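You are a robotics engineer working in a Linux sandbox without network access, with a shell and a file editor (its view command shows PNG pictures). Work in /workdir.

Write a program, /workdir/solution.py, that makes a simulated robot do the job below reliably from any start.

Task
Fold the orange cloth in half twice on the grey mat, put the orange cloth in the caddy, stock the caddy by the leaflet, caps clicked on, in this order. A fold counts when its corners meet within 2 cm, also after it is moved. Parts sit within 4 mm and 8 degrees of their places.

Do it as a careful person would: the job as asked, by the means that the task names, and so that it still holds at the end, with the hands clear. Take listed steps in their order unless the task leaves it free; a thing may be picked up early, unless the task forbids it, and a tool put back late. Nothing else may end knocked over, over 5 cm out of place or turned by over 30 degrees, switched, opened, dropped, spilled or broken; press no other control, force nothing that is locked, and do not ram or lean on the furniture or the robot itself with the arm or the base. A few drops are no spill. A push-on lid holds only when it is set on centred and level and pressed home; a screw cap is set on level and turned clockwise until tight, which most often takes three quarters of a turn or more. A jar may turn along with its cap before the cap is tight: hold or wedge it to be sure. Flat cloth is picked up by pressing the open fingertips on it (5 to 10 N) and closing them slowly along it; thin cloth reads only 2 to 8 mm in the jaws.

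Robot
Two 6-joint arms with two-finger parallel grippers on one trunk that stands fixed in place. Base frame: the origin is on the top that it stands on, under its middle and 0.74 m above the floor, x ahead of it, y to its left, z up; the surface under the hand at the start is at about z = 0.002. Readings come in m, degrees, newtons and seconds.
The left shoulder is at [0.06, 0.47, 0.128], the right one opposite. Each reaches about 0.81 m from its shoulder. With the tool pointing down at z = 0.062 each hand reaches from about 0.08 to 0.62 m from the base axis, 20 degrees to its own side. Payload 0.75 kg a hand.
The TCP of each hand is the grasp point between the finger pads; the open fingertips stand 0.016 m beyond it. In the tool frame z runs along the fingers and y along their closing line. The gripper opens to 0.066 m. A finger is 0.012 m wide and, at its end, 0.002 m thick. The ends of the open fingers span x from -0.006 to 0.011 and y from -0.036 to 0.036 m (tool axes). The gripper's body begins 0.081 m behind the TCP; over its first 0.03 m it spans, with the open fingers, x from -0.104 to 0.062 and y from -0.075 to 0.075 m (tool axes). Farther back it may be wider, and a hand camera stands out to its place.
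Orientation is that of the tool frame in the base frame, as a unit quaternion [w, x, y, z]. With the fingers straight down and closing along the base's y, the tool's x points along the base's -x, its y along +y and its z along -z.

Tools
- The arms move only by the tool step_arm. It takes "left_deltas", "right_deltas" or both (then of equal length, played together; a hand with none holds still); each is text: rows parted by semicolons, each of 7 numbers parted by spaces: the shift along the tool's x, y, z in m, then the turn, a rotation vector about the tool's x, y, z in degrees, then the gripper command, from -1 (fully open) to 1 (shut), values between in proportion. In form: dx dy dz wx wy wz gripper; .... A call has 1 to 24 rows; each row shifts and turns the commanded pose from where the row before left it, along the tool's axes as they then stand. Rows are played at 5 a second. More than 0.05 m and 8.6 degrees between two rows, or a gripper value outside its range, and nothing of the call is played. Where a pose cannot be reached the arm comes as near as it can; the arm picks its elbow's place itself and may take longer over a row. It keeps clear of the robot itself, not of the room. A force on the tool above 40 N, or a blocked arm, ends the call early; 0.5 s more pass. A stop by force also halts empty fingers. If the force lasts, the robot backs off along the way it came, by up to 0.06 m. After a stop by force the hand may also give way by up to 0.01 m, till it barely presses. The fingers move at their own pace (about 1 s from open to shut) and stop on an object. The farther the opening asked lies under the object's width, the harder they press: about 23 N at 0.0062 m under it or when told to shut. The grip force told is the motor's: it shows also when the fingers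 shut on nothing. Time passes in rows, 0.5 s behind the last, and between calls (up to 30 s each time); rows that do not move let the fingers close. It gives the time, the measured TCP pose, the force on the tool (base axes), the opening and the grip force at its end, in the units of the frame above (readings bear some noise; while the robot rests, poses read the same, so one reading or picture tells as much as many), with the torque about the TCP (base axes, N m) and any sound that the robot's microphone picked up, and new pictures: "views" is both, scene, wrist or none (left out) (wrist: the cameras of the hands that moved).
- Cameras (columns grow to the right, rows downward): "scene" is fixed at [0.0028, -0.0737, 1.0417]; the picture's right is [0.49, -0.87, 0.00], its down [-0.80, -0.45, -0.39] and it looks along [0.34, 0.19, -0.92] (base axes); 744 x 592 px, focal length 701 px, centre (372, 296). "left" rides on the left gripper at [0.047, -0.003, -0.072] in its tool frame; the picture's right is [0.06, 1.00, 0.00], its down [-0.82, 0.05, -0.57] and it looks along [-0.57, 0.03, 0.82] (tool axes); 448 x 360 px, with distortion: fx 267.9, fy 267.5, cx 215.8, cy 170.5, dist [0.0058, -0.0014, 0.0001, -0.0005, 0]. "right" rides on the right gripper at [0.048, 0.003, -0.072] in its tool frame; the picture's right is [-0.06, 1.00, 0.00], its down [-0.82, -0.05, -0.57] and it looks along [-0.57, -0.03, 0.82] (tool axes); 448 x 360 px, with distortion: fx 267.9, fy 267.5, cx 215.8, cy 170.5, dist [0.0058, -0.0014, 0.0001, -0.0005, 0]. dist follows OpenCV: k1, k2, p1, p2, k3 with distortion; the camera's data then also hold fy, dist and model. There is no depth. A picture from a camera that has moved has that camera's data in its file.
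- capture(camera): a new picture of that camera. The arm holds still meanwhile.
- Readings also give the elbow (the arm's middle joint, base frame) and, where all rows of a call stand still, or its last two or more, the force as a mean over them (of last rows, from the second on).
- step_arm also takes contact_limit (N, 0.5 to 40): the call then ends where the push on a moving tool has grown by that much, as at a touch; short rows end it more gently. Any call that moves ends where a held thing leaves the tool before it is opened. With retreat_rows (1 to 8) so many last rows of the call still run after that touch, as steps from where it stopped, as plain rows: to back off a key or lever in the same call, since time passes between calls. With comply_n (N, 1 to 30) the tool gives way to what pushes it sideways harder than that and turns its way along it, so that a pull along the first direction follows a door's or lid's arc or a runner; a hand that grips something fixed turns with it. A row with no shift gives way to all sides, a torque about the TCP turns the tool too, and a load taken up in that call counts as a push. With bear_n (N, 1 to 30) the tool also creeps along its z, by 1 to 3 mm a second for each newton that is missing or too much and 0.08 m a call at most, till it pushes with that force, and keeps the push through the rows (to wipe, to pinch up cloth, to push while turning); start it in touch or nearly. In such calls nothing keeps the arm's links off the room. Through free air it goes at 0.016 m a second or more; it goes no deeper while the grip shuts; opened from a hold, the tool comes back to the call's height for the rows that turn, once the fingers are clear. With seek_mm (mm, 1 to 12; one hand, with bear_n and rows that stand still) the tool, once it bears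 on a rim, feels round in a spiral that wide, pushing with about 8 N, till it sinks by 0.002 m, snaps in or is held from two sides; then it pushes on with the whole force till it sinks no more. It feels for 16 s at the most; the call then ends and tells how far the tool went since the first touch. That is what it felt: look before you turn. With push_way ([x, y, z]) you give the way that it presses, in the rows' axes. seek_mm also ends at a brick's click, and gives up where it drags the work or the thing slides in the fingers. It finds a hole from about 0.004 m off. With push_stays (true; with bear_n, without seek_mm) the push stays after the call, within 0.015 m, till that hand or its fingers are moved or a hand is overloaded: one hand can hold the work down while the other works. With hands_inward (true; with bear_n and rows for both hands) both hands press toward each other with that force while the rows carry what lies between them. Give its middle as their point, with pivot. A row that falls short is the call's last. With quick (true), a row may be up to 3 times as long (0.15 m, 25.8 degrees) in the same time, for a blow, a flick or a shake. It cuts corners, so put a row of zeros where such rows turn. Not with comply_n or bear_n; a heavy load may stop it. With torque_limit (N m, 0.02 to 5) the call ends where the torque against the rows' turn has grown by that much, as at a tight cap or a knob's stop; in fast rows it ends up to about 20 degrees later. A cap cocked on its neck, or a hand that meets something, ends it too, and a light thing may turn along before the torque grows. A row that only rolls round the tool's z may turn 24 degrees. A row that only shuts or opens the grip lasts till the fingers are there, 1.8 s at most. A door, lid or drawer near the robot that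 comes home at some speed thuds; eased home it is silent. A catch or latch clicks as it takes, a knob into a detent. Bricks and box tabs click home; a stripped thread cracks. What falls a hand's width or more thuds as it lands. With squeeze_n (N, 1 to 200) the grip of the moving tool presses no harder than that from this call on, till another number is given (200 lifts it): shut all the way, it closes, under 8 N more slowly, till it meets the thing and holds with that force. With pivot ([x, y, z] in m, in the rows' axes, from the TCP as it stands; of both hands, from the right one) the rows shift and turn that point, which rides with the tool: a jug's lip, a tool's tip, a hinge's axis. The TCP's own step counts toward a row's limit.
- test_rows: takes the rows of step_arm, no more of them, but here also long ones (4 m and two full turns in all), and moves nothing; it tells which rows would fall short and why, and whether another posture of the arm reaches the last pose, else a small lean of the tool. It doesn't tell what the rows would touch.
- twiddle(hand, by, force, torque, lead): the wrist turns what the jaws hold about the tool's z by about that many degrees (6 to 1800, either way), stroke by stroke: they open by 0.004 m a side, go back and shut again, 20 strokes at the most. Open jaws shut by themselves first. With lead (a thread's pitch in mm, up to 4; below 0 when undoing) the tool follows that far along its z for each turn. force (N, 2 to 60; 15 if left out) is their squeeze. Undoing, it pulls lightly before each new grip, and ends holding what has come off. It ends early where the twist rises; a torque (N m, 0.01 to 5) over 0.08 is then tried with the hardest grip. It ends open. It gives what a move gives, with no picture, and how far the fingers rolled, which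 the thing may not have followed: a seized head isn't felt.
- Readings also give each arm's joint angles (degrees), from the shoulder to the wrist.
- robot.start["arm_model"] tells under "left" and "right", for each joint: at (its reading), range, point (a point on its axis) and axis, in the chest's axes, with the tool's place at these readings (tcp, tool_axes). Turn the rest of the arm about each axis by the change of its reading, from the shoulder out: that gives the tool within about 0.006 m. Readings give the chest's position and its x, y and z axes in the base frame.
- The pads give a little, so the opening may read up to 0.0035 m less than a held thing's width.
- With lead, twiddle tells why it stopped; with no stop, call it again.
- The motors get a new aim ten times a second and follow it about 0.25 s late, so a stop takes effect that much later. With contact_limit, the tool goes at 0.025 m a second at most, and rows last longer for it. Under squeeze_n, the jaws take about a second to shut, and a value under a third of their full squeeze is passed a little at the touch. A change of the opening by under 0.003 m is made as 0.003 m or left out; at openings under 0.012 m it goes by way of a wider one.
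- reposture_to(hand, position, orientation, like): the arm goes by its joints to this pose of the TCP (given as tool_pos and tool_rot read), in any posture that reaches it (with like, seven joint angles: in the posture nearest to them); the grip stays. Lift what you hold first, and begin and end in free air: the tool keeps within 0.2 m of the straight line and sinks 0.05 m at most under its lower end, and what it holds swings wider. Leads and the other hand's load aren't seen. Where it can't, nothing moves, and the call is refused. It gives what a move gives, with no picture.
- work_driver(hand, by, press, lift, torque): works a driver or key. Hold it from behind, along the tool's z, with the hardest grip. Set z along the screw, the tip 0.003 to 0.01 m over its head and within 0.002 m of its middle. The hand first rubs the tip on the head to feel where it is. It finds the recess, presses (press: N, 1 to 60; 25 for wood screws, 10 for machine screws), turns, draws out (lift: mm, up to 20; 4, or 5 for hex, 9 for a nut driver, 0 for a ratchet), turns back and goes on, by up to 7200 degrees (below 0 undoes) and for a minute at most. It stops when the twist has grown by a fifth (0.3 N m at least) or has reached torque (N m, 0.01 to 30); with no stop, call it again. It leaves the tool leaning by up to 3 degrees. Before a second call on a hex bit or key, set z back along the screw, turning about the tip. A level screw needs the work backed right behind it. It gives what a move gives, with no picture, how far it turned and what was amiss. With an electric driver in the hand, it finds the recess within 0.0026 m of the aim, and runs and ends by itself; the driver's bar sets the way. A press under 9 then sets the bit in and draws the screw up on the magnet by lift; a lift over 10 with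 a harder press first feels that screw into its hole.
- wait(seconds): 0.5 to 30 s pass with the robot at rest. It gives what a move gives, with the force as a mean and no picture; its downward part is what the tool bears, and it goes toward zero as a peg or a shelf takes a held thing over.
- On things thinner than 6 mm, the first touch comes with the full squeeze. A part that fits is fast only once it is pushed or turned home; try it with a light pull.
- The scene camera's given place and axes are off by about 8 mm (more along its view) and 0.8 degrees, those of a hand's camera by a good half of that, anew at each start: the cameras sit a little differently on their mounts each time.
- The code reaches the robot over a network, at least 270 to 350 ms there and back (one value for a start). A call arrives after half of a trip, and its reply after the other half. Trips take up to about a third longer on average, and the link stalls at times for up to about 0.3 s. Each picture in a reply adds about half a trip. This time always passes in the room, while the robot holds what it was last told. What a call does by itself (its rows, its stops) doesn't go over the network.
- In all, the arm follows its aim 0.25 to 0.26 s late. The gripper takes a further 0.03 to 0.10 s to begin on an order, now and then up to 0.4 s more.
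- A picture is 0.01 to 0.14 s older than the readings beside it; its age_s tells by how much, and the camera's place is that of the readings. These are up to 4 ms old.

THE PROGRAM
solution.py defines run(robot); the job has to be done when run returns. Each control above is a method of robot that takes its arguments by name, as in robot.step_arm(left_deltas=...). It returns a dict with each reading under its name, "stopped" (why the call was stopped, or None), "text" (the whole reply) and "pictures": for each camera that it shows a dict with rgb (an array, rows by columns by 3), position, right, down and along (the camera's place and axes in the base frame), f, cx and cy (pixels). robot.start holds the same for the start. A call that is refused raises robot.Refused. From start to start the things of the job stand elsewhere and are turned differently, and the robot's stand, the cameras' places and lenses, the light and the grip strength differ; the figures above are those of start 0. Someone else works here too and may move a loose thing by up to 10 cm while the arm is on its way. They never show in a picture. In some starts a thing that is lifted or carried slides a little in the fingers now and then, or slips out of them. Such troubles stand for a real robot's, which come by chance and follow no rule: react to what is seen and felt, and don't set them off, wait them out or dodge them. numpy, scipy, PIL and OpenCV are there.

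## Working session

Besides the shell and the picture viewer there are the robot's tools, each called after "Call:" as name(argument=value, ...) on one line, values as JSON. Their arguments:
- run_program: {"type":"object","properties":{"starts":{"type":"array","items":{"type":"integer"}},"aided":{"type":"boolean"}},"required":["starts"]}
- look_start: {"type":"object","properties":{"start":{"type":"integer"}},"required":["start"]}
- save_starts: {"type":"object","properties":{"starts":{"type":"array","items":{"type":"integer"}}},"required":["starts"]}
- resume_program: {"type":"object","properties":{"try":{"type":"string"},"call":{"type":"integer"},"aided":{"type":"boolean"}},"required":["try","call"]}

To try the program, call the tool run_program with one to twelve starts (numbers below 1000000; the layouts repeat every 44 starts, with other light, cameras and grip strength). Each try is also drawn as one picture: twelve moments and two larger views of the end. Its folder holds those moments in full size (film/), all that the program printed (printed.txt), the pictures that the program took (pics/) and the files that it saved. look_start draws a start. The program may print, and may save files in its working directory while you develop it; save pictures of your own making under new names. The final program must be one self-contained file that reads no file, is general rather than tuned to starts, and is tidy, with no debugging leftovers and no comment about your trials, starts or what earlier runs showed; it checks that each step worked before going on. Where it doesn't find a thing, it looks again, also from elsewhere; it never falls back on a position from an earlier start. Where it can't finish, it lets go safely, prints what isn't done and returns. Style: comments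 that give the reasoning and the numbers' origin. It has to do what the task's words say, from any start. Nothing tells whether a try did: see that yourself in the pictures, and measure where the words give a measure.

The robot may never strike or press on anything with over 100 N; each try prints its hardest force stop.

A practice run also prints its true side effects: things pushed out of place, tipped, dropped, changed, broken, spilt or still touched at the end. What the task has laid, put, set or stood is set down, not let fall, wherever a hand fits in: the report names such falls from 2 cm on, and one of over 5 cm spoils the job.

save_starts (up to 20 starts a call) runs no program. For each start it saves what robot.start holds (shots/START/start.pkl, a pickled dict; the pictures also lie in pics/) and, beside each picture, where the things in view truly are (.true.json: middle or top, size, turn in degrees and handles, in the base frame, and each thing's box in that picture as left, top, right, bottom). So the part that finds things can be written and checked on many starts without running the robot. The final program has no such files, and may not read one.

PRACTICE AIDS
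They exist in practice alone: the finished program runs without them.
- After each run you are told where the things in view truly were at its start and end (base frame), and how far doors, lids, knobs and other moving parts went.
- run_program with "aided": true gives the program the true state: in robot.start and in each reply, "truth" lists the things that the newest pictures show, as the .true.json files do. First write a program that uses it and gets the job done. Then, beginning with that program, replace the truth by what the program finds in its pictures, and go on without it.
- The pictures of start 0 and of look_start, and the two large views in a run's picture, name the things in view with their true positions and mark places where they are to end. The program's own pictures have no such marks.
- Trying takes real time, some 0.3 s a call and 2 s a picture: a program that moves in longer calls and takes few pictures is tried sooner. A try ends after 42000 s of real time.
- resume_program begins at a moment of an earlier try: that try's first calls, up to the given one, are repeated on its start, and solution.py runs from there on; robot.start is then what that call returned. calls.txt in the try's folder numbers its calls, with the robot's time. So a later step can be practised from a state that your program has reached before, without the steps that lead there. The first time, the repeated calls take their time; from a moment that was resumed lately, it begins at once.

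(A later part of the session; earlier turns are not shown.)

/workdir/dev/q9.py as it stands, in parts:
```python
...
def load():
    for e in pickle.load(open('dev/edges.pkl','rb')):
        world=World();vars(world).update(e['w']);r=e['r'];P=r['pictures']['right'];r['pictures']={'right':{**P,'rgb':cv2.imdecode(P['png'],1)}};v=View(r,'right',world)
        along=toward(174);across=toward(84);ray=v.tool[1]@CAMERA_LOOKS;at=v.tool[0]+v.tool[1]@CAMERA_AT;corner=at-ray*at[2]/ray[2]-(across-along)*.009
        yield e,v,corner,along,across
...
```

```bash
cd /workdir && cat src/a_kin.py src/d_room.py; cat src/i_run.py
```

```text
"""Fold a cloth twice, lay it in the caddy and stock the caddy as its leaflet shows.

Lengths are in m and angles in degrees. Poses are (position, rotation matrix) in the base frame.
"""
import functools
import itertools

import cv2
import numpy as np
from scipy import ndimage
from scipy.optimize import least_squares
from scipy.spatial.transform import Rotation


class Trouble(Exception):
    """A step that cannot be finished."""


# ---------------------------------------------------------------------------------------------
# Geometry and kinematics
# ---------------------------------------------------------------------------------------------

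UP = np.array([0.0, 0.0, 1.0])
FINGERS_DOWN = np.diag([-1.0, 1.0, -1.0])

# The chain of robot.start["arm_model"] with all joints at zero: a turning base, shoulder, elbow
# and a wrist whose three axes meet in one point.
SHOULDER = {"left": np.array([0.06, 0.47, 0.128]), "right": np.array([0.06, -0.47, 0.128])}
UPPER_ARM = np.array([0.0595, 0.0, 0.3])
FOREARM = 0.3
WRIST_TO_TCP = 0.2
JOINT_RANGE = np.array([[-175, 175], [-104, 70], [2, 178], [-175, 175], [-105, 126], [-175, 175]])

# The gripper. The middle of the fingertips' end lies 0.016 beyond the TCP and, as they span x
# from -0.006 to 0.011, a little to the camera's side.
FULL_OPENING = 0.066
TIP = np.array([0.0023, 0.0, 0.016])
CAMERA_AT = np.array([0.047, 0.0, -0.072])
CAMERA_LOOKS = np.array([-0.573, 0.0, 0.819])


def rot_y(angle):
    c, s = np.cos(np.radians(angle)), np.sin(np.radians(angle))
    return np.array([[c, 0, s], [0, 1, 0], [-s, 0, c]])


def rot_z(angle):
    c, s = np.cos(np.radians(angle)), np.sin(np.radians(angle))
    return np.array([[c, -s, 0], [s, c, 0], [0, 0, 1]])


def rot(vector):
    """The matrix of a rotation vector."""
    return cv2.Rodrigues(np.radians(np.asarray(vector, float)))[0]


def rotvec(matrix):
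    return Rotation.from_matrix(matrix).as_rotvec(degrees=True)


def norm(v):
    return np.linalg.norm(v, axis=-1)


def unit(v):
    return v / (norm(v)[..., None] + 1e-12)


def heading(v):
    return np.degrees(np.arctan2(v[1], v[0]))


def toward(angle):
    """The level unit vector with this heading."""
    return rot_z(angle)[:, 0]


def wrap(angle, period=360):
    return (angle + period / 2) % period - period / 2


def at_height(p, z):
    return np.array([p[0], p[1], z])


def tool_rot(yaw, lean=0.0, bank=0.0):
    """Fingers down with the camera looking along yaw; lean swings the tips forward along yaw.

    The closing line stays level, so that both fingertips meet a flat top together, unless bank
    swings the tips to the left.
    """
    return rot_z(yaw) @ rot([bank, 0, 0]) @ rot_y(-lean) @ FINGERS_DOWN


def forward(side, q):
    """TCP position and rotation at joint angles q, with each joint's point and axis."""
    base = rot_z(q[0])
    upper = base @ rot_y(q[1])
    fore = upper @ rot_y(q[2])
    rolled = fore @ rot_z(q[3])
    bent = rolled @ rot_y(q[4])
    tool = bent @ rot_z(q[5])
    elbow = SHOULDER[side] + upper @ UPPER_ARM
    wrist = elbow + fore[:, 2] * FOREARM
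    points = np.array([SHOULDER[side], SHOULDER[side], elbow, wrist, wrist, wrist])
    axes = np.array([UP, base[:, 1], upper[:, 1], fore[:, 2], rolled[:, 1], bent[:, 2]])
    return wrist + tool[:, 2] * WRIST_TO_TCP, tool, points, axes


def inverse(side, p, R):
    """Joint angles for a TCP pose, elbow up and wrist bent down. Out of reach: arm straight."""
    wrist = p - R[:, 2] * WRIST_TO_TCP - SHOULDER[side]
    upper = norm(UPPER_ARM)
    offset = np.degrees(np.arctan2(UPPER_ARM[0], UPPER_ARM[2]))
    cos_bend = (wrist @ wrist - upper ** 2 - FOREARM ** 2) / (2 * upper * FOREARM)
    bend = np.arccos(np.clip(cos_bend, -1, 1))
    slant = np.arctan2(norm(wrist[:2]), wrist[2])
    slant -= np.arctan2(FOREARM * np.sin(bend), upper + FOREARM * np.cos(bend))
    q = [heading(wrist), np.degrees(slant) - offset, np.degrees(bend) + offset]
    M = (rot_z(q[0]) @ rot_y(q[1] + q[2])).T @ R
    return np.array(q + [heading(M[:, 2]), np.degrees(np.arccos(np.clip(M[2, 2], -1, 1))),
                         heading([-M[2, 0], M[2, 1]])])


def reachable(side, p, R, margin=6):
    """The margin covers the joints' zero errors; the last joint also keeps 8 degrees for a short stroke.

    A nearly straight elbow or wrist is shunned: there small steps of the tool ask for large turns of the joints.
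    """
    q = inverse(side, p, R)
    inside = np.all(q > JOINT_RANGE[:, 0] + margin) and np.all(q < JOINT_RANGE[:, 1] - margin)
    return bool(inside and q[2] > 28 + margin and q[4] > 15 and abs(q[3]) < 100 and abs(q[5]) < 167 - margin)


def jacobian(side, q):
    """TCP shift (m) and turn (rad) for one radian of each joint."""
    p, _, points, axes = forward(side, q)
    return np.hstack([np.cross(axes, p - points), axes]).T


def gravity_torque(side, q):
    """The joints' load from rough link masses; only its run with the posture matters."""
    _, R, points, axes = forward(side, q)
    elbow, wrist = points[2], points[3]
    links = [(2, 0.8, (SHOULDER[side] + elbow) / 2), (3, 0.6, (elbow + wrist) / 2),
             (5, 0.5, wrist + R[:, 2] * 0.07), (6, 0.1, wrist + R @ [-0.06, 0, 0.1])]
    torque = np.zeros(6)
    for joints, mass, centre in links:
        arm = centre - points[:joints]
        torque[:joints] += 9.81 * mass * (arm[:, 0] * axes[:joints, 1] - arm[:, 1] * axes[:joints, 0])
    return torque


def between(side, start, end, fractions):
    """Poses on the straight way. The tool rolls the way round that its last joint allows."""
    (p0, R0), (p1, R1) = start, end
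    swing, roll = swing_and_roll(side, start, end)
    return [(p0 + (p1 - p0) * t, rot(swing * t) @ R0 @ rot_z(roll * t)) for t in fractions]


def swing_and_roll(side, start, end):
    R0, R1 = start[1], end[1]
    axis = np.cross(R0[:, 2], R1[:, 2])
    swing = unit(axis) * np.degrees(np.arctan2(norm(axis), R0[:, 2] @ R1[:, 2]))
    roll = heading(((rot(swing) @ R0).T @ R1)[:, 0])
    by_joint = inverse(side, *end)[5] - inverse(side, *start)[5]
    return swing, roll + 360 * np.round((by_joint - roll) / 360)


def looking_at(target, yaw, lean, height):
    """The TCP pose at this height whose camera has the target in the middle of its picture."""
    R = tool_rot(yaw, lean)
    ray, offset = R @ CAMERA_LOOKS, R @ CAMERA_AT
    return target - ray * (height + offset[2] - target[2]) / -ray[2] - offset, R
# ---------------------------------------------------------------------------------------------
# Keeping clear of things
# ---------------------------------------------------------------------------------------------


def box_points(low, high, spacing=0.014):
    ticks = [np.linspace(a, b, 2 + int((b - a) / spacing)) for a, b in zip(low, high)]
    grid = np.stack(np.meshgrid(*ticks), -1).reshape(-1, 3)
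    return grid[((grid == low) | (grid == high)).any(1)]


def box_distance(points, low, high):
    beyond = np.maximum(low - points, points - high)
    return norm(np.maximum(beyond, 0)) + np.minimum(beyond.max(-1), 0)


def post_distance(points, foot, radius, height):
    """Distance from an upright cylinder."""
    out, up = norm(points[..., :2] - foot[:2]) - radius, points[..., 2] - foot[2] - height
    return np.hypot(np.maximum(out, 0), np.maximum(up, 0)) + np.minimum(np.maximum(out, up), 0)


# Pictures show the gripper's body as a cross within its stated box: the fingers' rail, a housing
# on a stalk, the camera opposite it, and the wrist behind them (tool frame).
HAND_BOXES = np.array([[[-0.035, -0.075, -0.125], [0.035, 0.075, -0.081]],
                       [[-0.106, -0.027, -0.145], [-0.035, 0.027, -0.081]],
                       [[0.035, -0.013, -0.1], [0.064, 0.013, -0.065]],
                       [[-0.038, -0.038, -0.24], [0.038, 0.038, -0.125]]])
BODY_POINTS = np.vstack([box_points(*box) for box in HAND_BOXES])
FOREARM_RADIUS = 0.045
BASE_POSTS = ((0.115, 0.065), (0.05, 0.19))      # (radius, height) round an arm's base that test_rows keeps the hand out of
BENCH_END = 0.72    # to the left of the mat's middle, in pictures


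def finger_points(opening):
    """Points round both fingers, which widen from their ends as finger_lines() tells."""
    back = np.linspace(0, 0.09, 16)[:, None, None]
    across, out = np.linspace(0, 1, 5)[:, None], np.linspace(0, 1, 3)
    x = (0.0074 + 0.18 * back) * across + np.maximum(-0.0028 - 0.363 * back, -0.033) * (1 - across)
    y = opening / 2 + np.minimum(0.002 + 0.511 * back, 0.042) * out
    finger = np.stack(np.broadcast_arrays(x, y, TIP[2] - back), -1).reshape(-1, 3)
    return np.vstack([finger, finger * [1, -1, 1]])


def forearm_points(side, pose):
    elbow, wrist = forward(side, inverse(side, *pose))[2][2:4]
    return np.linspace(elbow, wrist, 9)


def hands_gap(poses):
    """The room between the two hands and their forearms."""
    gaps = []
    for side, other in itertools.permutations(poses):
        (p, R), (q, S) = poses[side], poses[other]
        for points, radius in ((p + BODY_POINTS[::2] @ R.T, 0), (forearm_points(side, (p, R)), FOREARM_RADIUS)):
            gaps += [box_distance((points - q) @ S, *box).min() - radius for box in HAND_BOXES]
    left, right = (forearm_points(side, poses[side]) for side in SHOULDER)
    return min(*gaps, norm(left[:, None] - right).min() - 2 * FOREARM_RADIUS)


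class Room:
    """What stands on the table."""

    def __init__(self, world):
        self.world = world
        self.feet, self.stocked = {}, {}    # of the parts: on the table, and in the caddy's frame
        self.misses = []                    # (part, place) of grasps that came to nothing

    def parts(self):
        return {**self.feet, **{name: self.world.point("caddy", own) for name, own in self.stocked.items()}}

    def trust(self, name, place):
        """What a likeness here is worth: shade can pass for a dark cap, so each miss halves it."""
        return 0.5 ** sum(other == name and norm((place - at)[:2]) < 0.015 for other, at in self.misses)

    def on_table(self, p):
        """Whether a part can stand here: on the bench, beside the caddy, short of the leaflet, within reach."""
        mat = self.world.pose("mat")[0]
        return (box_distance(self.world.own("caddy", p), BLOCK[0], TRAY[1]) > 0.003
                and -0.08 < p[0] < mat[0] + 0.21 and p[1] < mat[1] + BENCH_END
                and 0.09 < norm((p - SHOULDER["left"])[:2]) < 0.68 and norm(p[:2]) > 0.055)

    def distance(self, points, skip=()):
        # The leaflet leans back by 36 degrees from about the mat's far edge, on the caddy's side.
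        mat = self.world.pose("mat")[0]
        leaflet = np.maximum((mat[0] + 0.168 - points[:, 0]) * 0.81 + points[:, 2] * 0.59,
                             mat[1] + 0.21 - points[:, 1])
        # Past the bench's end lies another workplace, with things up to 0.15 high.
        neighbour = np.maximum(mat[1] + BENCH_END + 0.04 - points[:, 1], points[:, 2] - 0.155)
        found = [leaflet, neighbour, mat[0] + 0.36 - points[:, 0], post_distance(points, np.zeros(3), 0.045, 1)]
        found += [post_distance(points, at_height(shoulder, 0), *post) for shoulder in SHOULDER.values() for post in BASE_POSTS]
        own = self.world.own("caddy", points)
        inside_tray = (TRAY_HALF - np.abs(own - TRAY_MIDDLE)[:, :2]).min(1)
        found += [box_distance(own, *BLOCK), np.maximum(box_distance(own, *TRAY), inside_tray)]
        for name, foot in self.parts().items():
            if name not in skip:
                found += [post_distance(points, foot, *post) for post in PARTS[name].posts]
        return np.min(found, 0)

    def clearance(self, pose, opening, skip=()):
        """The least room round the hand. The table counts only for what is not a finger."""
        p, R = pose
        body, fingers = p + BODY_POINTS @ R.T, p + finger_points(opening) @ R.T
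        return min(body[:, 2].min(), self.distance(np.vstack([body, fingers]), skip).min())


def tip_pose(tip, angles):
    """The TCP pose that has the fingertips' end at this place; angles as tool_rot() takes them."""
    R = tool_rot(*angles)
    return tip - R @ TIP, R


def strain(side, pose):
    """A cost, in the measure of degrees of tilt, that grows as the elbow straightens."""
    return 3 * max(0, 62 - inverse(side, *pose)[2]) if reachable(side, *pose) else np.inf


def wrist_roll(side, place):
    return inverse(side, *tip_pose(*place))[5]


def stances(room, side, choices, opening, rises=(0,), skip=(), most=30):
    """The usable ones among (cost, fingertip place, angles), best first, also when so much higher."""
    rated = [(cost + np.hypot(*angles[1:]) + max(strain(side, tip_pose(tip + UP * h, angles)) for h in rises),
              tip, angles) for cost, tip, angles in choices]
    usable = []
    for cost, tip, angles in sorted(rated, key=lambda choice: choice[0]):
        if cost == np.inf or len(usable) == most:
            break
        clear = min(room.clearance(tip_pose(tip + UP * h, angles), opening, skip) for h in rises)
        if clear > 0.008:
            usable.append((cost + 3000 * max(0, 0.022 - clear), tip, angles))
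    return sorted(usable, key=lambda choice: choice[0])


def good_stances(room, choices, opening, rises=(0,)):
    """For one hand or two that leave each other room: {side: (fingertip place, angles)}, best first.

    There is one for each way round that the wrists can be rolled.
    """
    each = [[(cost, place, wrist_roll(side, place) > 0)
             for cost, *place in stances(room, side, options, opening, rises, most=60)]
            for side, options in choices.items()]
    given = set()
    for together in sorted(itertools.product(*each), key=lambda pair: sum(choice[0] for choice in pair)):
        _, places, rolls = zip(*together)
        poses = {side: tip_pose(*place) for side, place in zip(choices, places)}
        if rolls not in given and (len(poses) == 1 or hands_gap(poses) > 0.02):
            given.add(rolls)
            yield dict(zip(choices, places))


def best_stance(room, choices, opening, rises=(0,)):
    return next(good_stances(room, choices, opening, rises), None)


def drawn_in(side, pose, elbow):
    """The pose, or one nearer to the shoulder that leaves the elbow bent to this angle."""
    p, R = pose
    while inverse(side, p, R)[2] < elbow:
        p = p + 0.003 * unit(at_height(SHOULDER[side] - p, 0))
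    return p, R


def aloft(side, pose):
    """The pose lifted to the safe height. That must neither overstretch the arm nor roll the wrist past its end."""
    p, R = drawn_in(side, (at_height(pose[0], max(pose[0][2], SAFE_Z)), pose[1]), 42)
    before, after = inverse(side, *pose)[5], inverse(side, p, R)[5]
    roll = before + wrap(after - before)
    return p, R @ rot_z(np.clip(roll, -168, 168) - roll)


def travel(arms, goals, look=False):
    """Up to the safe height, across and down. A hand that would be in the way is parked first."""
    def routes(ends):
        return {side: [aloft(side, arms.pose(side)), aloft(side, end), end] for side, end in ends.items()}

    def roomy(ends):
        ways = {side: [arms.pose(side)] * 9 for side in SHOULDER}
        ways.update({side: between(side, *route[:2], np.linspace(0.2, 1, 8)) + route[2:]
                     for side, route in routes(ends).items()})
        return all(hands_gap(dict(zip(ways, poses))) > 0.015 for poses in zip(*ways.values()))

    # A straight elbow may bend backward till the arm is blocked. From there it can go by its joints
    # to a pose that is too near to be reached that way.
    for _ in range(3):
        for side in arms.straight():
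            arms.reposture(side, drawn_in(side, aloft(side, arms.pose(side)), 90))
        if not roomy(goals):
            arms.move_all(routes(PARKED))
        arrived = arms.move_all(routes(goals), look=look)
        if not arms.straight():
            break
    return arrived
# ---------------------------------------------------------------------------------------------
# The job
# ---------------------------------------------------------------------------------------------

def withdraw(arms):
    """Open both hands, which hold nothing aloft, and take them clear."""
    arms.set_jaws({side: max(0.026, min(arms.opening(side) + 0.012, FULL_OPENING)) for side in SHOULDER}, rows=2)
    travel(arms, PARKED)


def run(robot):
    arms = Arms(robot, World())
    room, to_do = Room(arms.world), ["cloth", *(step[0] for step in LEAFLET)]
    try:
        find_loose(arms, room, [view for view in survey(arms) if view.side == HAND][:len(SURVEY)])
        dbg_save("survey", arms)  #DBG
        fold_and_stow(arms, room)
        to_do.remove("cloth")
        look_round(arms, room)
        for name, *place in LEAFLET:
            stock(arms, room, name, place)
            to_do.remove(name)
    except Exception as reason:     # whatever it is, the hands still have to let go and get clear
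        dbg(traceback.format_exc())  #DBG
        print(f"Not done: {', '.join(to_do)} ({reason}).")
    withdraw(arms)
```

```bash
cd /workdir && ls runs/184_start199/ | head -40; sed -n 355,366p runs/184_start199/calls.txt | cut -c1-300; cat dev/hook.py | head -120
```

```text
calls.txt
dbg
dbg.txt
film
film.png
log.pkl
pics
printed.txt
solution.py
state_laid_28.pkl
state_laid_49.pkl
state_laid_59.pkl
state_laid_90.pkl
state_packet_192.pkl
state_preblackcap_304.pkl
state_preblower_266.pkl
state_prebluecap_234.pkl
state_prebottle_218.pkl
state_prepot_357.pkl
state_pretube_282.pkl
state_strip_110.pkl
state_survey_25.pkl
state_tray_212.pkl
355 788.2 s step_arm
356 790.0 s step_arm
357 790.5 s capture
358 796.4 s step_arm
359 798.5 s step_arm
360 803.7 s reposture_to
361 805.8 s step_arm
362 806.3 s capture
363 808.1 s step_arm
364 809.5 s step_arm
365 812.5 s step_arm
366 815.4 s step_arm
# ---- dev only ----
import pickle, os, sys, time, traceback
np.set_printoptions(precision=4, suppress=True, linewidth=220)
LOG = []; TAG = ['']; OFF = [0]
def dbg(*a):
    with open('dbg.txt', 'a') as f: print(*a, file=f)
def dbg_tag(t): TAG[0] = t; dbg('##', t)
def dbg_img(name, im):
    os.makedirs('dbg', exist_ok=True); cv2.imwrite('dbg/%03d_%s.jpg' % (len(LOG) - 1, name), im)
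def dbg_move(arms, tracks, options):
    r = arms.reply; LOG[-1][1]['_state'] = arms.world.state.copy()
    extra = [l for l in r['text'].split('\n') if not l.startswith(('left_', 'right_', 'chest', 'left joints', 'right joints', 'time_s', 'truth', 'stops so far'))]
    g=hands_gap({s:arms.pose(s) for s in SHOULDER})
    if g<.012:dbg('## GAP %.0f'%(g*1e3))
    for s in tracks:
        dbg('%3d %4.0f' % (len(LOG) - 1, r['time_s']), s[0], 'n%d' % len(tracks[s]), np.round(arms.tip(s), 4), 'e', np.round(difference(arms.pose(s), arms.world.tool_pose(s, tracks[s][-1][0])), 1), 'F', r[s + '_contact_force'], 'op', r[s + '_opening'], r[s + '_grasp_force'], options or '', str(extra)[:300] if extra else '')
def dbg_truth(name):
    for _, r in LOG[::-1]:
        for t in r.get('truth', []):
            if t['name'] == name: return t
def packed(r):
    d = dict(r)
    if 'pictures' in r: d['pictures'] = {c: {**P, 'rgb': None, 'png': cv2.imencode('.png', P['rgb'], [cv2.IMWRITE_PNG_COMPRESSION, 1])[1]} for c, P in r['pictures'].items()}
    return d
class Rec:
    def __init__(s, robot):
        s.r = robot; s.start = robot.start; s.Refused = robot.Refused; LOG.append(('start', packed(robot.start)))
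    def __getattr__(s, name):
        def f(**k):
            r = getattr(s.r, name)(**k); d = packed(r); d['_call'] = (name, k); LOG.append((TAG[0], d)); return r
        return f
def dbg_key(r): return tuple(np.round(np.r_[r['time_s'], r['left_tool_pos'], r['right_tool_pos']], 4).tolist())
def dbg_save(name, arms, **extra):
    """state for resuming at the present call"""
    a = {k: v for k, v in vars(arms).items() if k not in ('robot', 'world', 'reply')}
    pickle.dump((dbg_key(arms.reply), dict(vars(arms.world)), a, extra), open('state_%s_%d.pkl' % (name, OFF[0] + len(LOG) - 1), 'wb'))
    dbg('saved', name, OFF[0] + len(LOG) - 1, arms.reply['time_s'])
def dbg_resume(robot):
    """arms, extra for a resumed try, or None"""
    import glob
    if robot.start['time_s'] == 0: return None
    key = np.array(dbg_key(robot.start)); best = None
    for f in glob.glob('/workdir/runs/%s/state_*.pkl' % RUNS[0]):
        try: k, w, a, extra = pickle.load(open(f, 'rb'))
        except Exception: continue
        d = np.abs(np.array(k) - key) @ np.r_[0.001, np.ones(6)]
        if best is None or d < best[0]: best = d, f, w, a, extra
    d, f, w, a, extra = best; dbg('resumed', f, d); OFF[0] = int(f[:-4].split('_')[-1])
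    world = World(); vars(world).update(w); arms = Arms(robot, world); vars(arms).update({k: v for k, v in a.items() if k not in ('told', 'lead')})
    TOP[0] = extra.get('top')
    return arms, extra
def dbg_begin(robot):
    got = dbg_resume(robot)
    if got: return got[0]
    arms = Arms(robot, World()); survey(arms); w = arms.world
    for s in SHOULDER: dbg(s, np.round(w.arm(s), 1))
    for t, n in (('mat', 'grey mat'), ('caddy', 'teal cleaning caddy')): dbg(t, w.pose(t)[0], heading(w.pose(t)[1][:, 0]), dbg_truth(n))
    dbg_save('survey', arms); return arms
def dev_run(robot, main):
    try: main(Rec(robot))
    except Exception: dbg(traceback.format_exc()); print(traceback.format_exc().split("\n")[-2][-120:])
    finally:
        pickle.dump(LOG, open('log.pkl', 'wb'))
LIKE = []
def dbg_like(*a): LIKE.append(a)
SH=dict(zip(['bottle','blower','tube','pot','blue cap','black cap','lid'],['white spray bottle','red air blower','yellow swab tube','green putty pot','blue bottle cap','black tube cap','green pot lid']))
def dbg_name(): return os.getcwd().split('/')[-1].replace('start','')
def dbg_part(v,poses,tag):
    if not LOG:return
    im=cv2.resize(np.ascontiguousarray(v.rgb[...,::-1]),None,fx=2,fy=2,interpolation=cv2.INTER_CUBIC)
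    P=[PARTS[n].outline(v,p)[0] for n,p in poses]+[v.world.point('caddy',e.at) for e in(CADDY_EDGES,RIM_EDGES)];P=np.vstack(P)
    for p in v.pixels(P)[v.depth(P)>.02]:cv2.circle(im,tuple(np.clip((p+.5)*2-.5,-1e4,1e4).round().astype(int).tolist()),2,(255,0,255),-1)
    cv2.putText(im,dbg_name()+' %d '%(len(LOG)-1)+tag,(3,40),0,1.4,(0,255,255),3);dbg_img('P_'+tag.replace(' ',''),im)
def dbg_lost(arms,name,load):
    dbg('## LOST',name,'held' if load else 'pick',arms.reply['stopped'])
    if 'truth' in LOG[0][1]:arms.robot.capture(camera='scene');dbg(dbg_truth(SH[name]))
def dbg_result(arms,room,name):
    if 'truth' not in LOG[0][1]:return
    arms.robot.capture(camera='left');t=dbg_truth(SH[name]);c=dbg_truth('teal cleaning caddy');own=(np.array(t['centre'])-c['centre'])@rot_z(c['yaw'])
    dbg('## RESULT',name,((np.r_[own[:2],t['foot_top_z'][0]]-room.stocked[name])*1e3).round(1),t['tilt'],'caddy',c['centre'][:2],c['yaw'])
def dbg_held(arms,load,own=None):
    v=arms.view('left');dbg_part(v,[(load.name,load.pose(v.tool))],'held '+load.name)
    if 'truth' not in LOG[0][1]:return
    t=dbg_truth(SH[load.name]);c=dbg_truth('teal cleaning caddy');f=load.pose(arms.pose('left'))[0]
    tp=arms.world.point('caddy',(at_height(np.array(t['centre'])-c['centre'],0))@rot_z(c['yaw']))
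    d=(at_height(tp,t['foot_top_z'][0])-f)@arms.pose('left')[1]
    dbg('true',(d*1e3).round(1),t['tilt'],'' if own is None else ('off',((tp-arms.world.point('caddy',own))@arms.pose('left')[1]*1e3)[:2].round(1).tolist()))
def dbg_at(arms,load,aim,f=''):
    dbg("at",f,((load.pose(arms.pose(HAND))[0]-aim)@arms.pose(HAND)[1]*[1e3,1e3,-1e3]).round(1),arms.reply["left_contact_force"][2],(arms.reply["stopped"] or "")[:12],arms.snaps)
HEMS=[]
def dbg_hem(e,d):HEMS.append((e,d))
VIEWS=[[]];CORN=[None]
def dbg_views(v):VIEWS[0]=v
def dbg_shift(arms):
    t=dbg_truth('grey mat');p,R=arms.world.pose('mat');A=rot_z(wrap(heading(R[:,0])-90,180))
    return lambda q:at_height(p+A@(np.array(q)-t['top']),q[2])
def dbg_corners(arms):
    t=dbg_truth('orange cloth')
    if not t:return np.zeros((0,3))
    f=dbg_shift(arms);c=CORN[0]=np.array([f(q) for q in t['own_corners']])
    dbg('cloth',(c*1e3).round().astype(int).tolist(),t['lies_open'],t['top_z'],'sides',(norm(c-np.roll(c,1,0))*1e3).round().astype(int),'diag',(norm(c[:2]-c[2:])*1e3).round().astype(int))
    return c
def dbg_pair(d,corners,way=0):
    c=CORN[0];f=lambda p:'?' if c is None else (lambda d:str(d.argmin()) if d.min()<.012 else '%d~'%d.argmin() if d.min()<.03 else 'x')(norm(c[:,:2]-p[:2]))
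    dbg('## pair','%d%s'%(d,'b' if way<0 else 'f'),'-'.join(f(v[0]) for v in corners.values()))
def dbg_plan(x):dbg('plan',[{s[0]:np.round(np.r_[st[s][0][:2]*1e3,wrap(st[s][1][0]),st[s][1][1:]]).astype(int).tolist() for s in st} if st else None for st in x])
def dbg_look(arms,sh,folds,way=None):
    tag=['heap' if len([1 for t,_ in LOG if t])==0 else 'laid','strip','packet','tray'][folds];dbg_tag(tag);c=dbg_corners(arms)
    sides,gaps=sh.shape([0,FOLD_WAY,FOLD_WAY,FOLD_WAY][folds]);m=''
    if len(c) and not folds:TOP[0]=np.argsort(c[:,0])[:2].tolist()
    if len(c) and folds:
        D=norm(c[:,None]-c);m='MIS %d'%(1e3*(np.sort(D,1)[:,1].max() if folds==1 else D.max()))
    dbg('sheet %s %.3f'%(tag,sh.area),(sides*1e3).round().astype(int).tolist(),(gaps*1e3).round().astype(int).tolist(),m,'unseen',sh.unseen,'fur',sh.furrows())
    dbg_sheet(sh,c,tag,.19 if folds<2 else .12);dbg_save(tag,arms,top=TOP[0])
def dbg_sheet(sh,c,tag,half=.19):
    cell=half/300;u=np.arange(half,-half,-cell)[:600];m=sh.middle;X,Y=np.meshgrid(m[0]+u,m[1]+u,indexing='ij');P=np.stack([X,Y,X*0+.004],-1)
    acc=np.zeros((600,600,3));n=np.zeros((600,600,1))
    for v in VIEWS[0]:
        px=v.pixels(P).astype(np.float32);im=cv2.remap(np.ascontiguousarray(v.rgb[...,::-1]),px[...,0],px[...,1],cv2.INTER_CUBIC);s=v.sees(P)[...,None];acc+=im*s;n+=s
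    im=(acc/np.maximum(n,1)).astype(np.uint8);f=lambda p:(int((m[1]+half-p[1])/cell),int((m[0]+half-p[0])/cell))
```

```bash
cd /workdir && python - <<'E'
import pickle,glob
for s in (199,194,202):
    L=pickle.load(open(f'runs/184_start{s}/log.pkl','rb'))
    for i,(t,r) in enumerate(L):
        if r.get('_call',('',))[0]=='reposture_to':
            print(s,i,{k:(v if k!='like' else [round(x) for x in v]) for k,v in r['_call'][1].items() if k!='orientation'})
            print([l[:200] for l in r['text'].split('\n') if not l.startswith(('left_','right_','chest','truth'))])
            for j in range(i-2,i+4):
                rr=L[j][1]
                if 'left_joint angles' in rr: print('  ',j,L[j][0],rr['left_joint angles'],rr['left_tool_pos'])
E
```

```text
199 360 {'hand': 'left', 'position': [0.11249625168312502, 0.09023156107648646, 0.19233427336206216], 'like': [-84, 6, 0, 89, 4, 87, -153]}
['time_s: 803.7']
   358 pot [80.4, 31.3, 0.0, 51.8, -4.1, 99.3, 125.3] [0.1569, -0.0167, 0.1908]
   359 pot [84.2, 51.8, 0.0, 14.0, -4.2, 116.2, 152.1] [0.1276, -0.0648, 0.1908]
   360 pot [84.4, 7.3, 0.0, 89.5, 173.9, -86.0, -27.1] [0.1188, 0.0886, 0.1842]
   361 pot [84.8, 33.7, 0.0, 47.1, 173.8, -101.6, -26.8] [0.1265, -0.0293, 0.194]
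   363 pot [79.2, 16.3, 0.0, 72.5, 173.9, -93.8, -44.5] [0.1622, 0.0496, 0.2069]
194 369 {'hand': 'left', 'position': [0.33463458217431846, 0.19937521416631546, 0.1916714315878988], 'like': [-43, 6, 0, 90, -3, 85, 147]}
['time_s: 878.2']
   367 lid [32.2, 15.7, 0.0, 76.6, 3.1, 88.0, -81.6] [0.4244, 0.2279, 0.1893]
   368 lid [43.0, 53.0, 0.0, 13.1, 3.0, 114.4, -147.6] [0.4543, 0.0895, 0.1831]
   369 lid [42.9, 7.1, 0.0, 90.1, 3.0, 85.0, -147.5] [0.3357, 0.1994, 0.1813]
   370 lid [43.0, 48.4, 0.0, 19.8, 3.1, 110.9, -147.5] [0.452, 0.0905, 0.1943]
   371 lid [42.8, 47.5, 0.0, 41.5, 3.2, 91.1, -147.9] [0.4638, 0.0805, 0.0925]
   372 lid [42.8, 46.6, 0.0, 45.1, 3.2, 88.3, -147.8] [0.462, 0.0822, 0.0826]
202 299 {'hand': 'left', 'position': [0.36020685904660155, 0.22737531100256625, 0.1879636603569903], 'like': [-40, 6, 0, 91, 3, 84, 151]}
['time_s: 728.7']
   297 black cap [40.9, 32.8, 0.0, 47.9, -2.9, 99.4, -133.1] [0.4509, 0.145, 0.197]
   298 black cap [40.3, 56.1, 0.0, 12.8, -2.9, 111.2, -151.4] [0.4946, 0.1139, 0.1544]
   299 black cap [40.4, 7.2, 0.0, 90.5, -3.0, 84.2, -151.0] [0.3615, 0.2268, 0.1782]
   300 black cap [40.5, 52.0, 0.0, 19.7, -3.0, 107.7, -151.7] [0.4925, 0.1144, 0.1604]
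   302 black cap [23.5, 0.9, 0.0, 87.1, 0.6, 99.8, -36.6] [0.3681, 0.3337, 0.24]
```

```bash
cd /workdir && n=$(grep -n "## black cap" runs/184_start202/dbg.txt | head -1 | cut -d: -f1); sed -n "$n,$((n+40))p" runs/184_start202/dbg.txt | cut -c1-260; n=$(grep -n "## lid" runs/184_start194/dbg.txt | head -1 | cut -d: -f1); sed -n "$n,$((n+12))p" runs/184_start194/dbg.txt | cut -c1-260; grep -c "out of reach" runs/18[0-4]_start*/dbg.txt | grep -v ":0"
```

```text
## black cap
saved preblackcap 295 710.9
296  717 l n24 [0.3798 0.1589 0.1781] e [ 0.4  1.5  1.5 -0.3 -0.3  0.3] F [-5.0, 5.5, -2.5] op 0.0656 0.0  
297  723 l n24 [0.4533 0.1425 0.1825] e [ 0.2  0.5  2.9 -0.4 -0.   0.3] F [-5.0, 4.9, -2.5] op 0.0656 0.1  
298  726 l n10 [0.4966 0.112  0.1393] e [-0.3  1.3  4.2 -0.3  0.   0.2] F [-1.7, 1.4, 0.6] op 0.0656 0.0  
## BEND left 90.5
300  732 l n13 [0.495  0.1119 0.1456] e [-2.1  1.3 10.4 -0.6 -0.7 -0.2] F [-1.7, 1.5, 0.8] op 0.0656 0.2  
see black cap [0. 0. 0.] 0.0
## LOST black cap pick None
{'name': 'black tube cap', 'centre': [0.127, 0.273, 0.009], 'size': [0.026, 0.026, 0.017], 'yaw': 101.0, 'tilt': 0, 'foot_top_z': [0.0, 0.017]}
302  739 l n24 [0.366  0.3312 0.2261] e [-2.6 -1.7 -3.2 -0.3  0.3 -0.1] F [5.7, -2.8, 2.9] op 0.0656 0.0  
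303  742 l n12 [0.3221 0.418  0.2515] e [-2.2 -1.9 -3.3 -0.3  0.4  0.2] F [5.1, -0.7, 2.9] op 0.0656 0.0  
304  745 l n9 [0.2928 0.241  0.2528] e [-1.5  0.9 -2.   0.5  0.3  0.1] F [-2.4, 1.4, -2.6] op 0.0656 0.0  
305  748 l n11 [0.3273 0.2044 0.2559] e [ 0.9  0.1  1.1 -0.1 -0.2  0. ] F [-4.0, 5.7, -4.0] op 0.0656 0.1  
306  752 l n13 [0.2731 0.3246 0.2546] e [ 1.2 -0.6 -0.2 -0.2 -0.1 -0.1] F [2.6, -4.5, 3.6] op 0.0656 0.1  
307  755 l n9 [0.3034 0.422  0.2532] e [-1.4 -0.8 -1.6 -0.1  0.   0.1] F [3.4, -1.8, 2.7] op 0.0656 0.1  
308  757 l n7 [0.4221 0.3654 0.2548] e [-0.7  0.5 -0.   0.3  0.1 -0.4] F [-5.4, 2.1, -3.2] op 0.0656 0.0  
caddy [ 0.7 -1.   0.3] [[332, 343], [51, 54]]
found {'pot': [240, 149], 'lid': [247, 386], 'black cap': [128, 271]}
309  762 l n13 [0.118  0.3076 0.1803] e [ 2.4 -0.9  0.3  0.  -0.5  0.2] F [1.7, -3.1, 2.0] op 0.0656 0.0  
see black cap [ 1.7 -2.4 -0.1] 0.95
310  764 l n8 [0.1308 0.2674 0.0307] e [ 0.6 -0.8  1.7 -0.5 -0.2  0.2] F [-0.3, -0.3, 2.6] op 0.0446 0.1  
see black cap [-0.2 -0.8 -0.6] 0.88
311  766 l n3 [0.1305 0.2671 0.0115] e [ 0.5 -0.4 -0.5  0.1 -0.  -0.1] F [0.6, -0.6, 3.0] op 0.0446 0.0  
312  767 l n2 [0.1291 0.2667 0.0036] e [-0.7 -0.7 -0.4 -0.1  0.2 -0. ] F [0.2, -1.1, 2.7] op 0.0446 0.1  
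313  769 l n1 [0.129  0.2671 0.0033] e [-0.1  0.3 -0.3  0.1 -0.1  0. ] F [-0.7, -0.4, 5.7] op 0.0243 31.2 {'squeeze_n': 200} 
grip black cap 0.0243 31.2 [ 2.4  0.  19.3]
true [0.7 0.4 0. ] 0 
314  773 l n16 [0.3231 0.169  0.1707] e [-0.5  2.2 -3.3  0.4  0.2  0.5] F [-4.2, 4.3, -2.3] op 0.0243 31.2  
caddy [-0.7 -0.6 -0. ] [[12, 12], [3, 5]]
315  775 l n5 [0.3234 0.1645 0.1091] e [ 0.5 -1.7  3.7  0.   0.2 -0.3] F [0.5, -0.9, 2.2] op 0.0243 31.1  
caddy [-0.  -0.  -0.2] [[8, 8], [0, 0]]
316  777 l n3 [0.3233 0.1665 0.0957] e [ 0.5 -0.4 -0.5 -0.1 -0.1 -0.2] F [0.9, -1.6, 3.3] op 0.0243 31.0  
317  778 l n2 [0.3229 0.1668 0.0903] e [ 0.1 -0.1  0.1 -0.1 -0.1 -0.1] F [1.3, -0.8, 2.2] op 0.024 31.6  
318  779 l n2 [0.323  0.1669 0.0879] e [ 0.1 -0.  -0.4  0.  -0.1  0.2] F [0.4, -0.8, 2.0] op 0.024 31.1  
319  781 l n3 [0.3223 0.166  0.0842] e [-0.4 -0.9  2.  -0.2  0.2  0.2] F [-0.6, -0.1, 6.7] op 0.024 31.0  
at  [-0.8 -0.7  8. ] 6.7  1
320  782 l n3 [0.3228 0.1651 0.0839] e [-0.  -1.6  3.7 -0.5 -0.   0.2] F [1.2, -1.7, 10.5] op 0.024 31.0  
at  [-1.8 -0.4  7.7] 10.5  1
321  784 l n3 [0.3212 0.1672 0.086 ] e [-1.5  1.9 -2.9  0.6  0.6 -0. ] F [0.3, -0.2, -2.9] op 0.024 30.6  
322  785 l n2 [0.3215 0.168  0.0863] e [-0.7  0.6 -0.6  0.3  0.4 -0.1] F [2.8, -3.4, 0.3] op 0.024 31.1  
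## lid
saved prelid 360 848.3
361  855 l n24 [0.3979 0.3001 0.1781] e [ 0.3 -1.4  0.2 -0.2 -0.  -0.4] F [6.6, -3.4, 2.2] op 0.066 0.1  
362  858 l n13 [0.3754 0.402  0.18  ] e [-0.5 -1.7 -0.  -0.6 -0.  -0.4] F [4.1, -0.3, 1.5] op 0.066 0.0  
see lid [ 0.  -0.1 -0.1] 0.95
363  861 l n8 [0.4147 0.397  0.0286] e [-0.4  1.5  1.6  0.  -0.  -0.1] F [1.3, -0.5, 2.0] op 0.0541 0.2  
see lid [-0.6 -0.3 -1.3] 0.95
364  863 l n3 [0.4156 0.3957 0.0087] e [ 1.1  0.5 -2.8 -0.1 -0.1  0.3] F [0.0, -0.1, 2.4] op 0.0541 0.1  
365  864 l n2 [0.4148 0.3941 0.0048] e [ 0.3 -1.2  1.3  0.2 -0.  -0.3] F [0.4, 0.0, 2.5] op 0.0541 0.0  
366  865 l n1 [0.4146 0.3937 0.0044] e [-0.1 -0.3 -0.3 -0.1  0.   0.1] F [-0.8, -0.6, 4.1] op 0.035 32.5 {'squeeze_n': 200} 
grip lid 0.035 32.5 [ 2.8  0.  20.4]
true [-0.3 -0.2 -0. ] 0 
367  871 l n24 [0.4268 0.2323 0.1712] e [-0.5  2.4 -2.8  0.1  0.4  0.4] F [-6.3, 3.1, -2.7] op 0.035 33.1  
runs/184_start199/dbg.txt:80
runs/184_start200/dbg.txt:1
```

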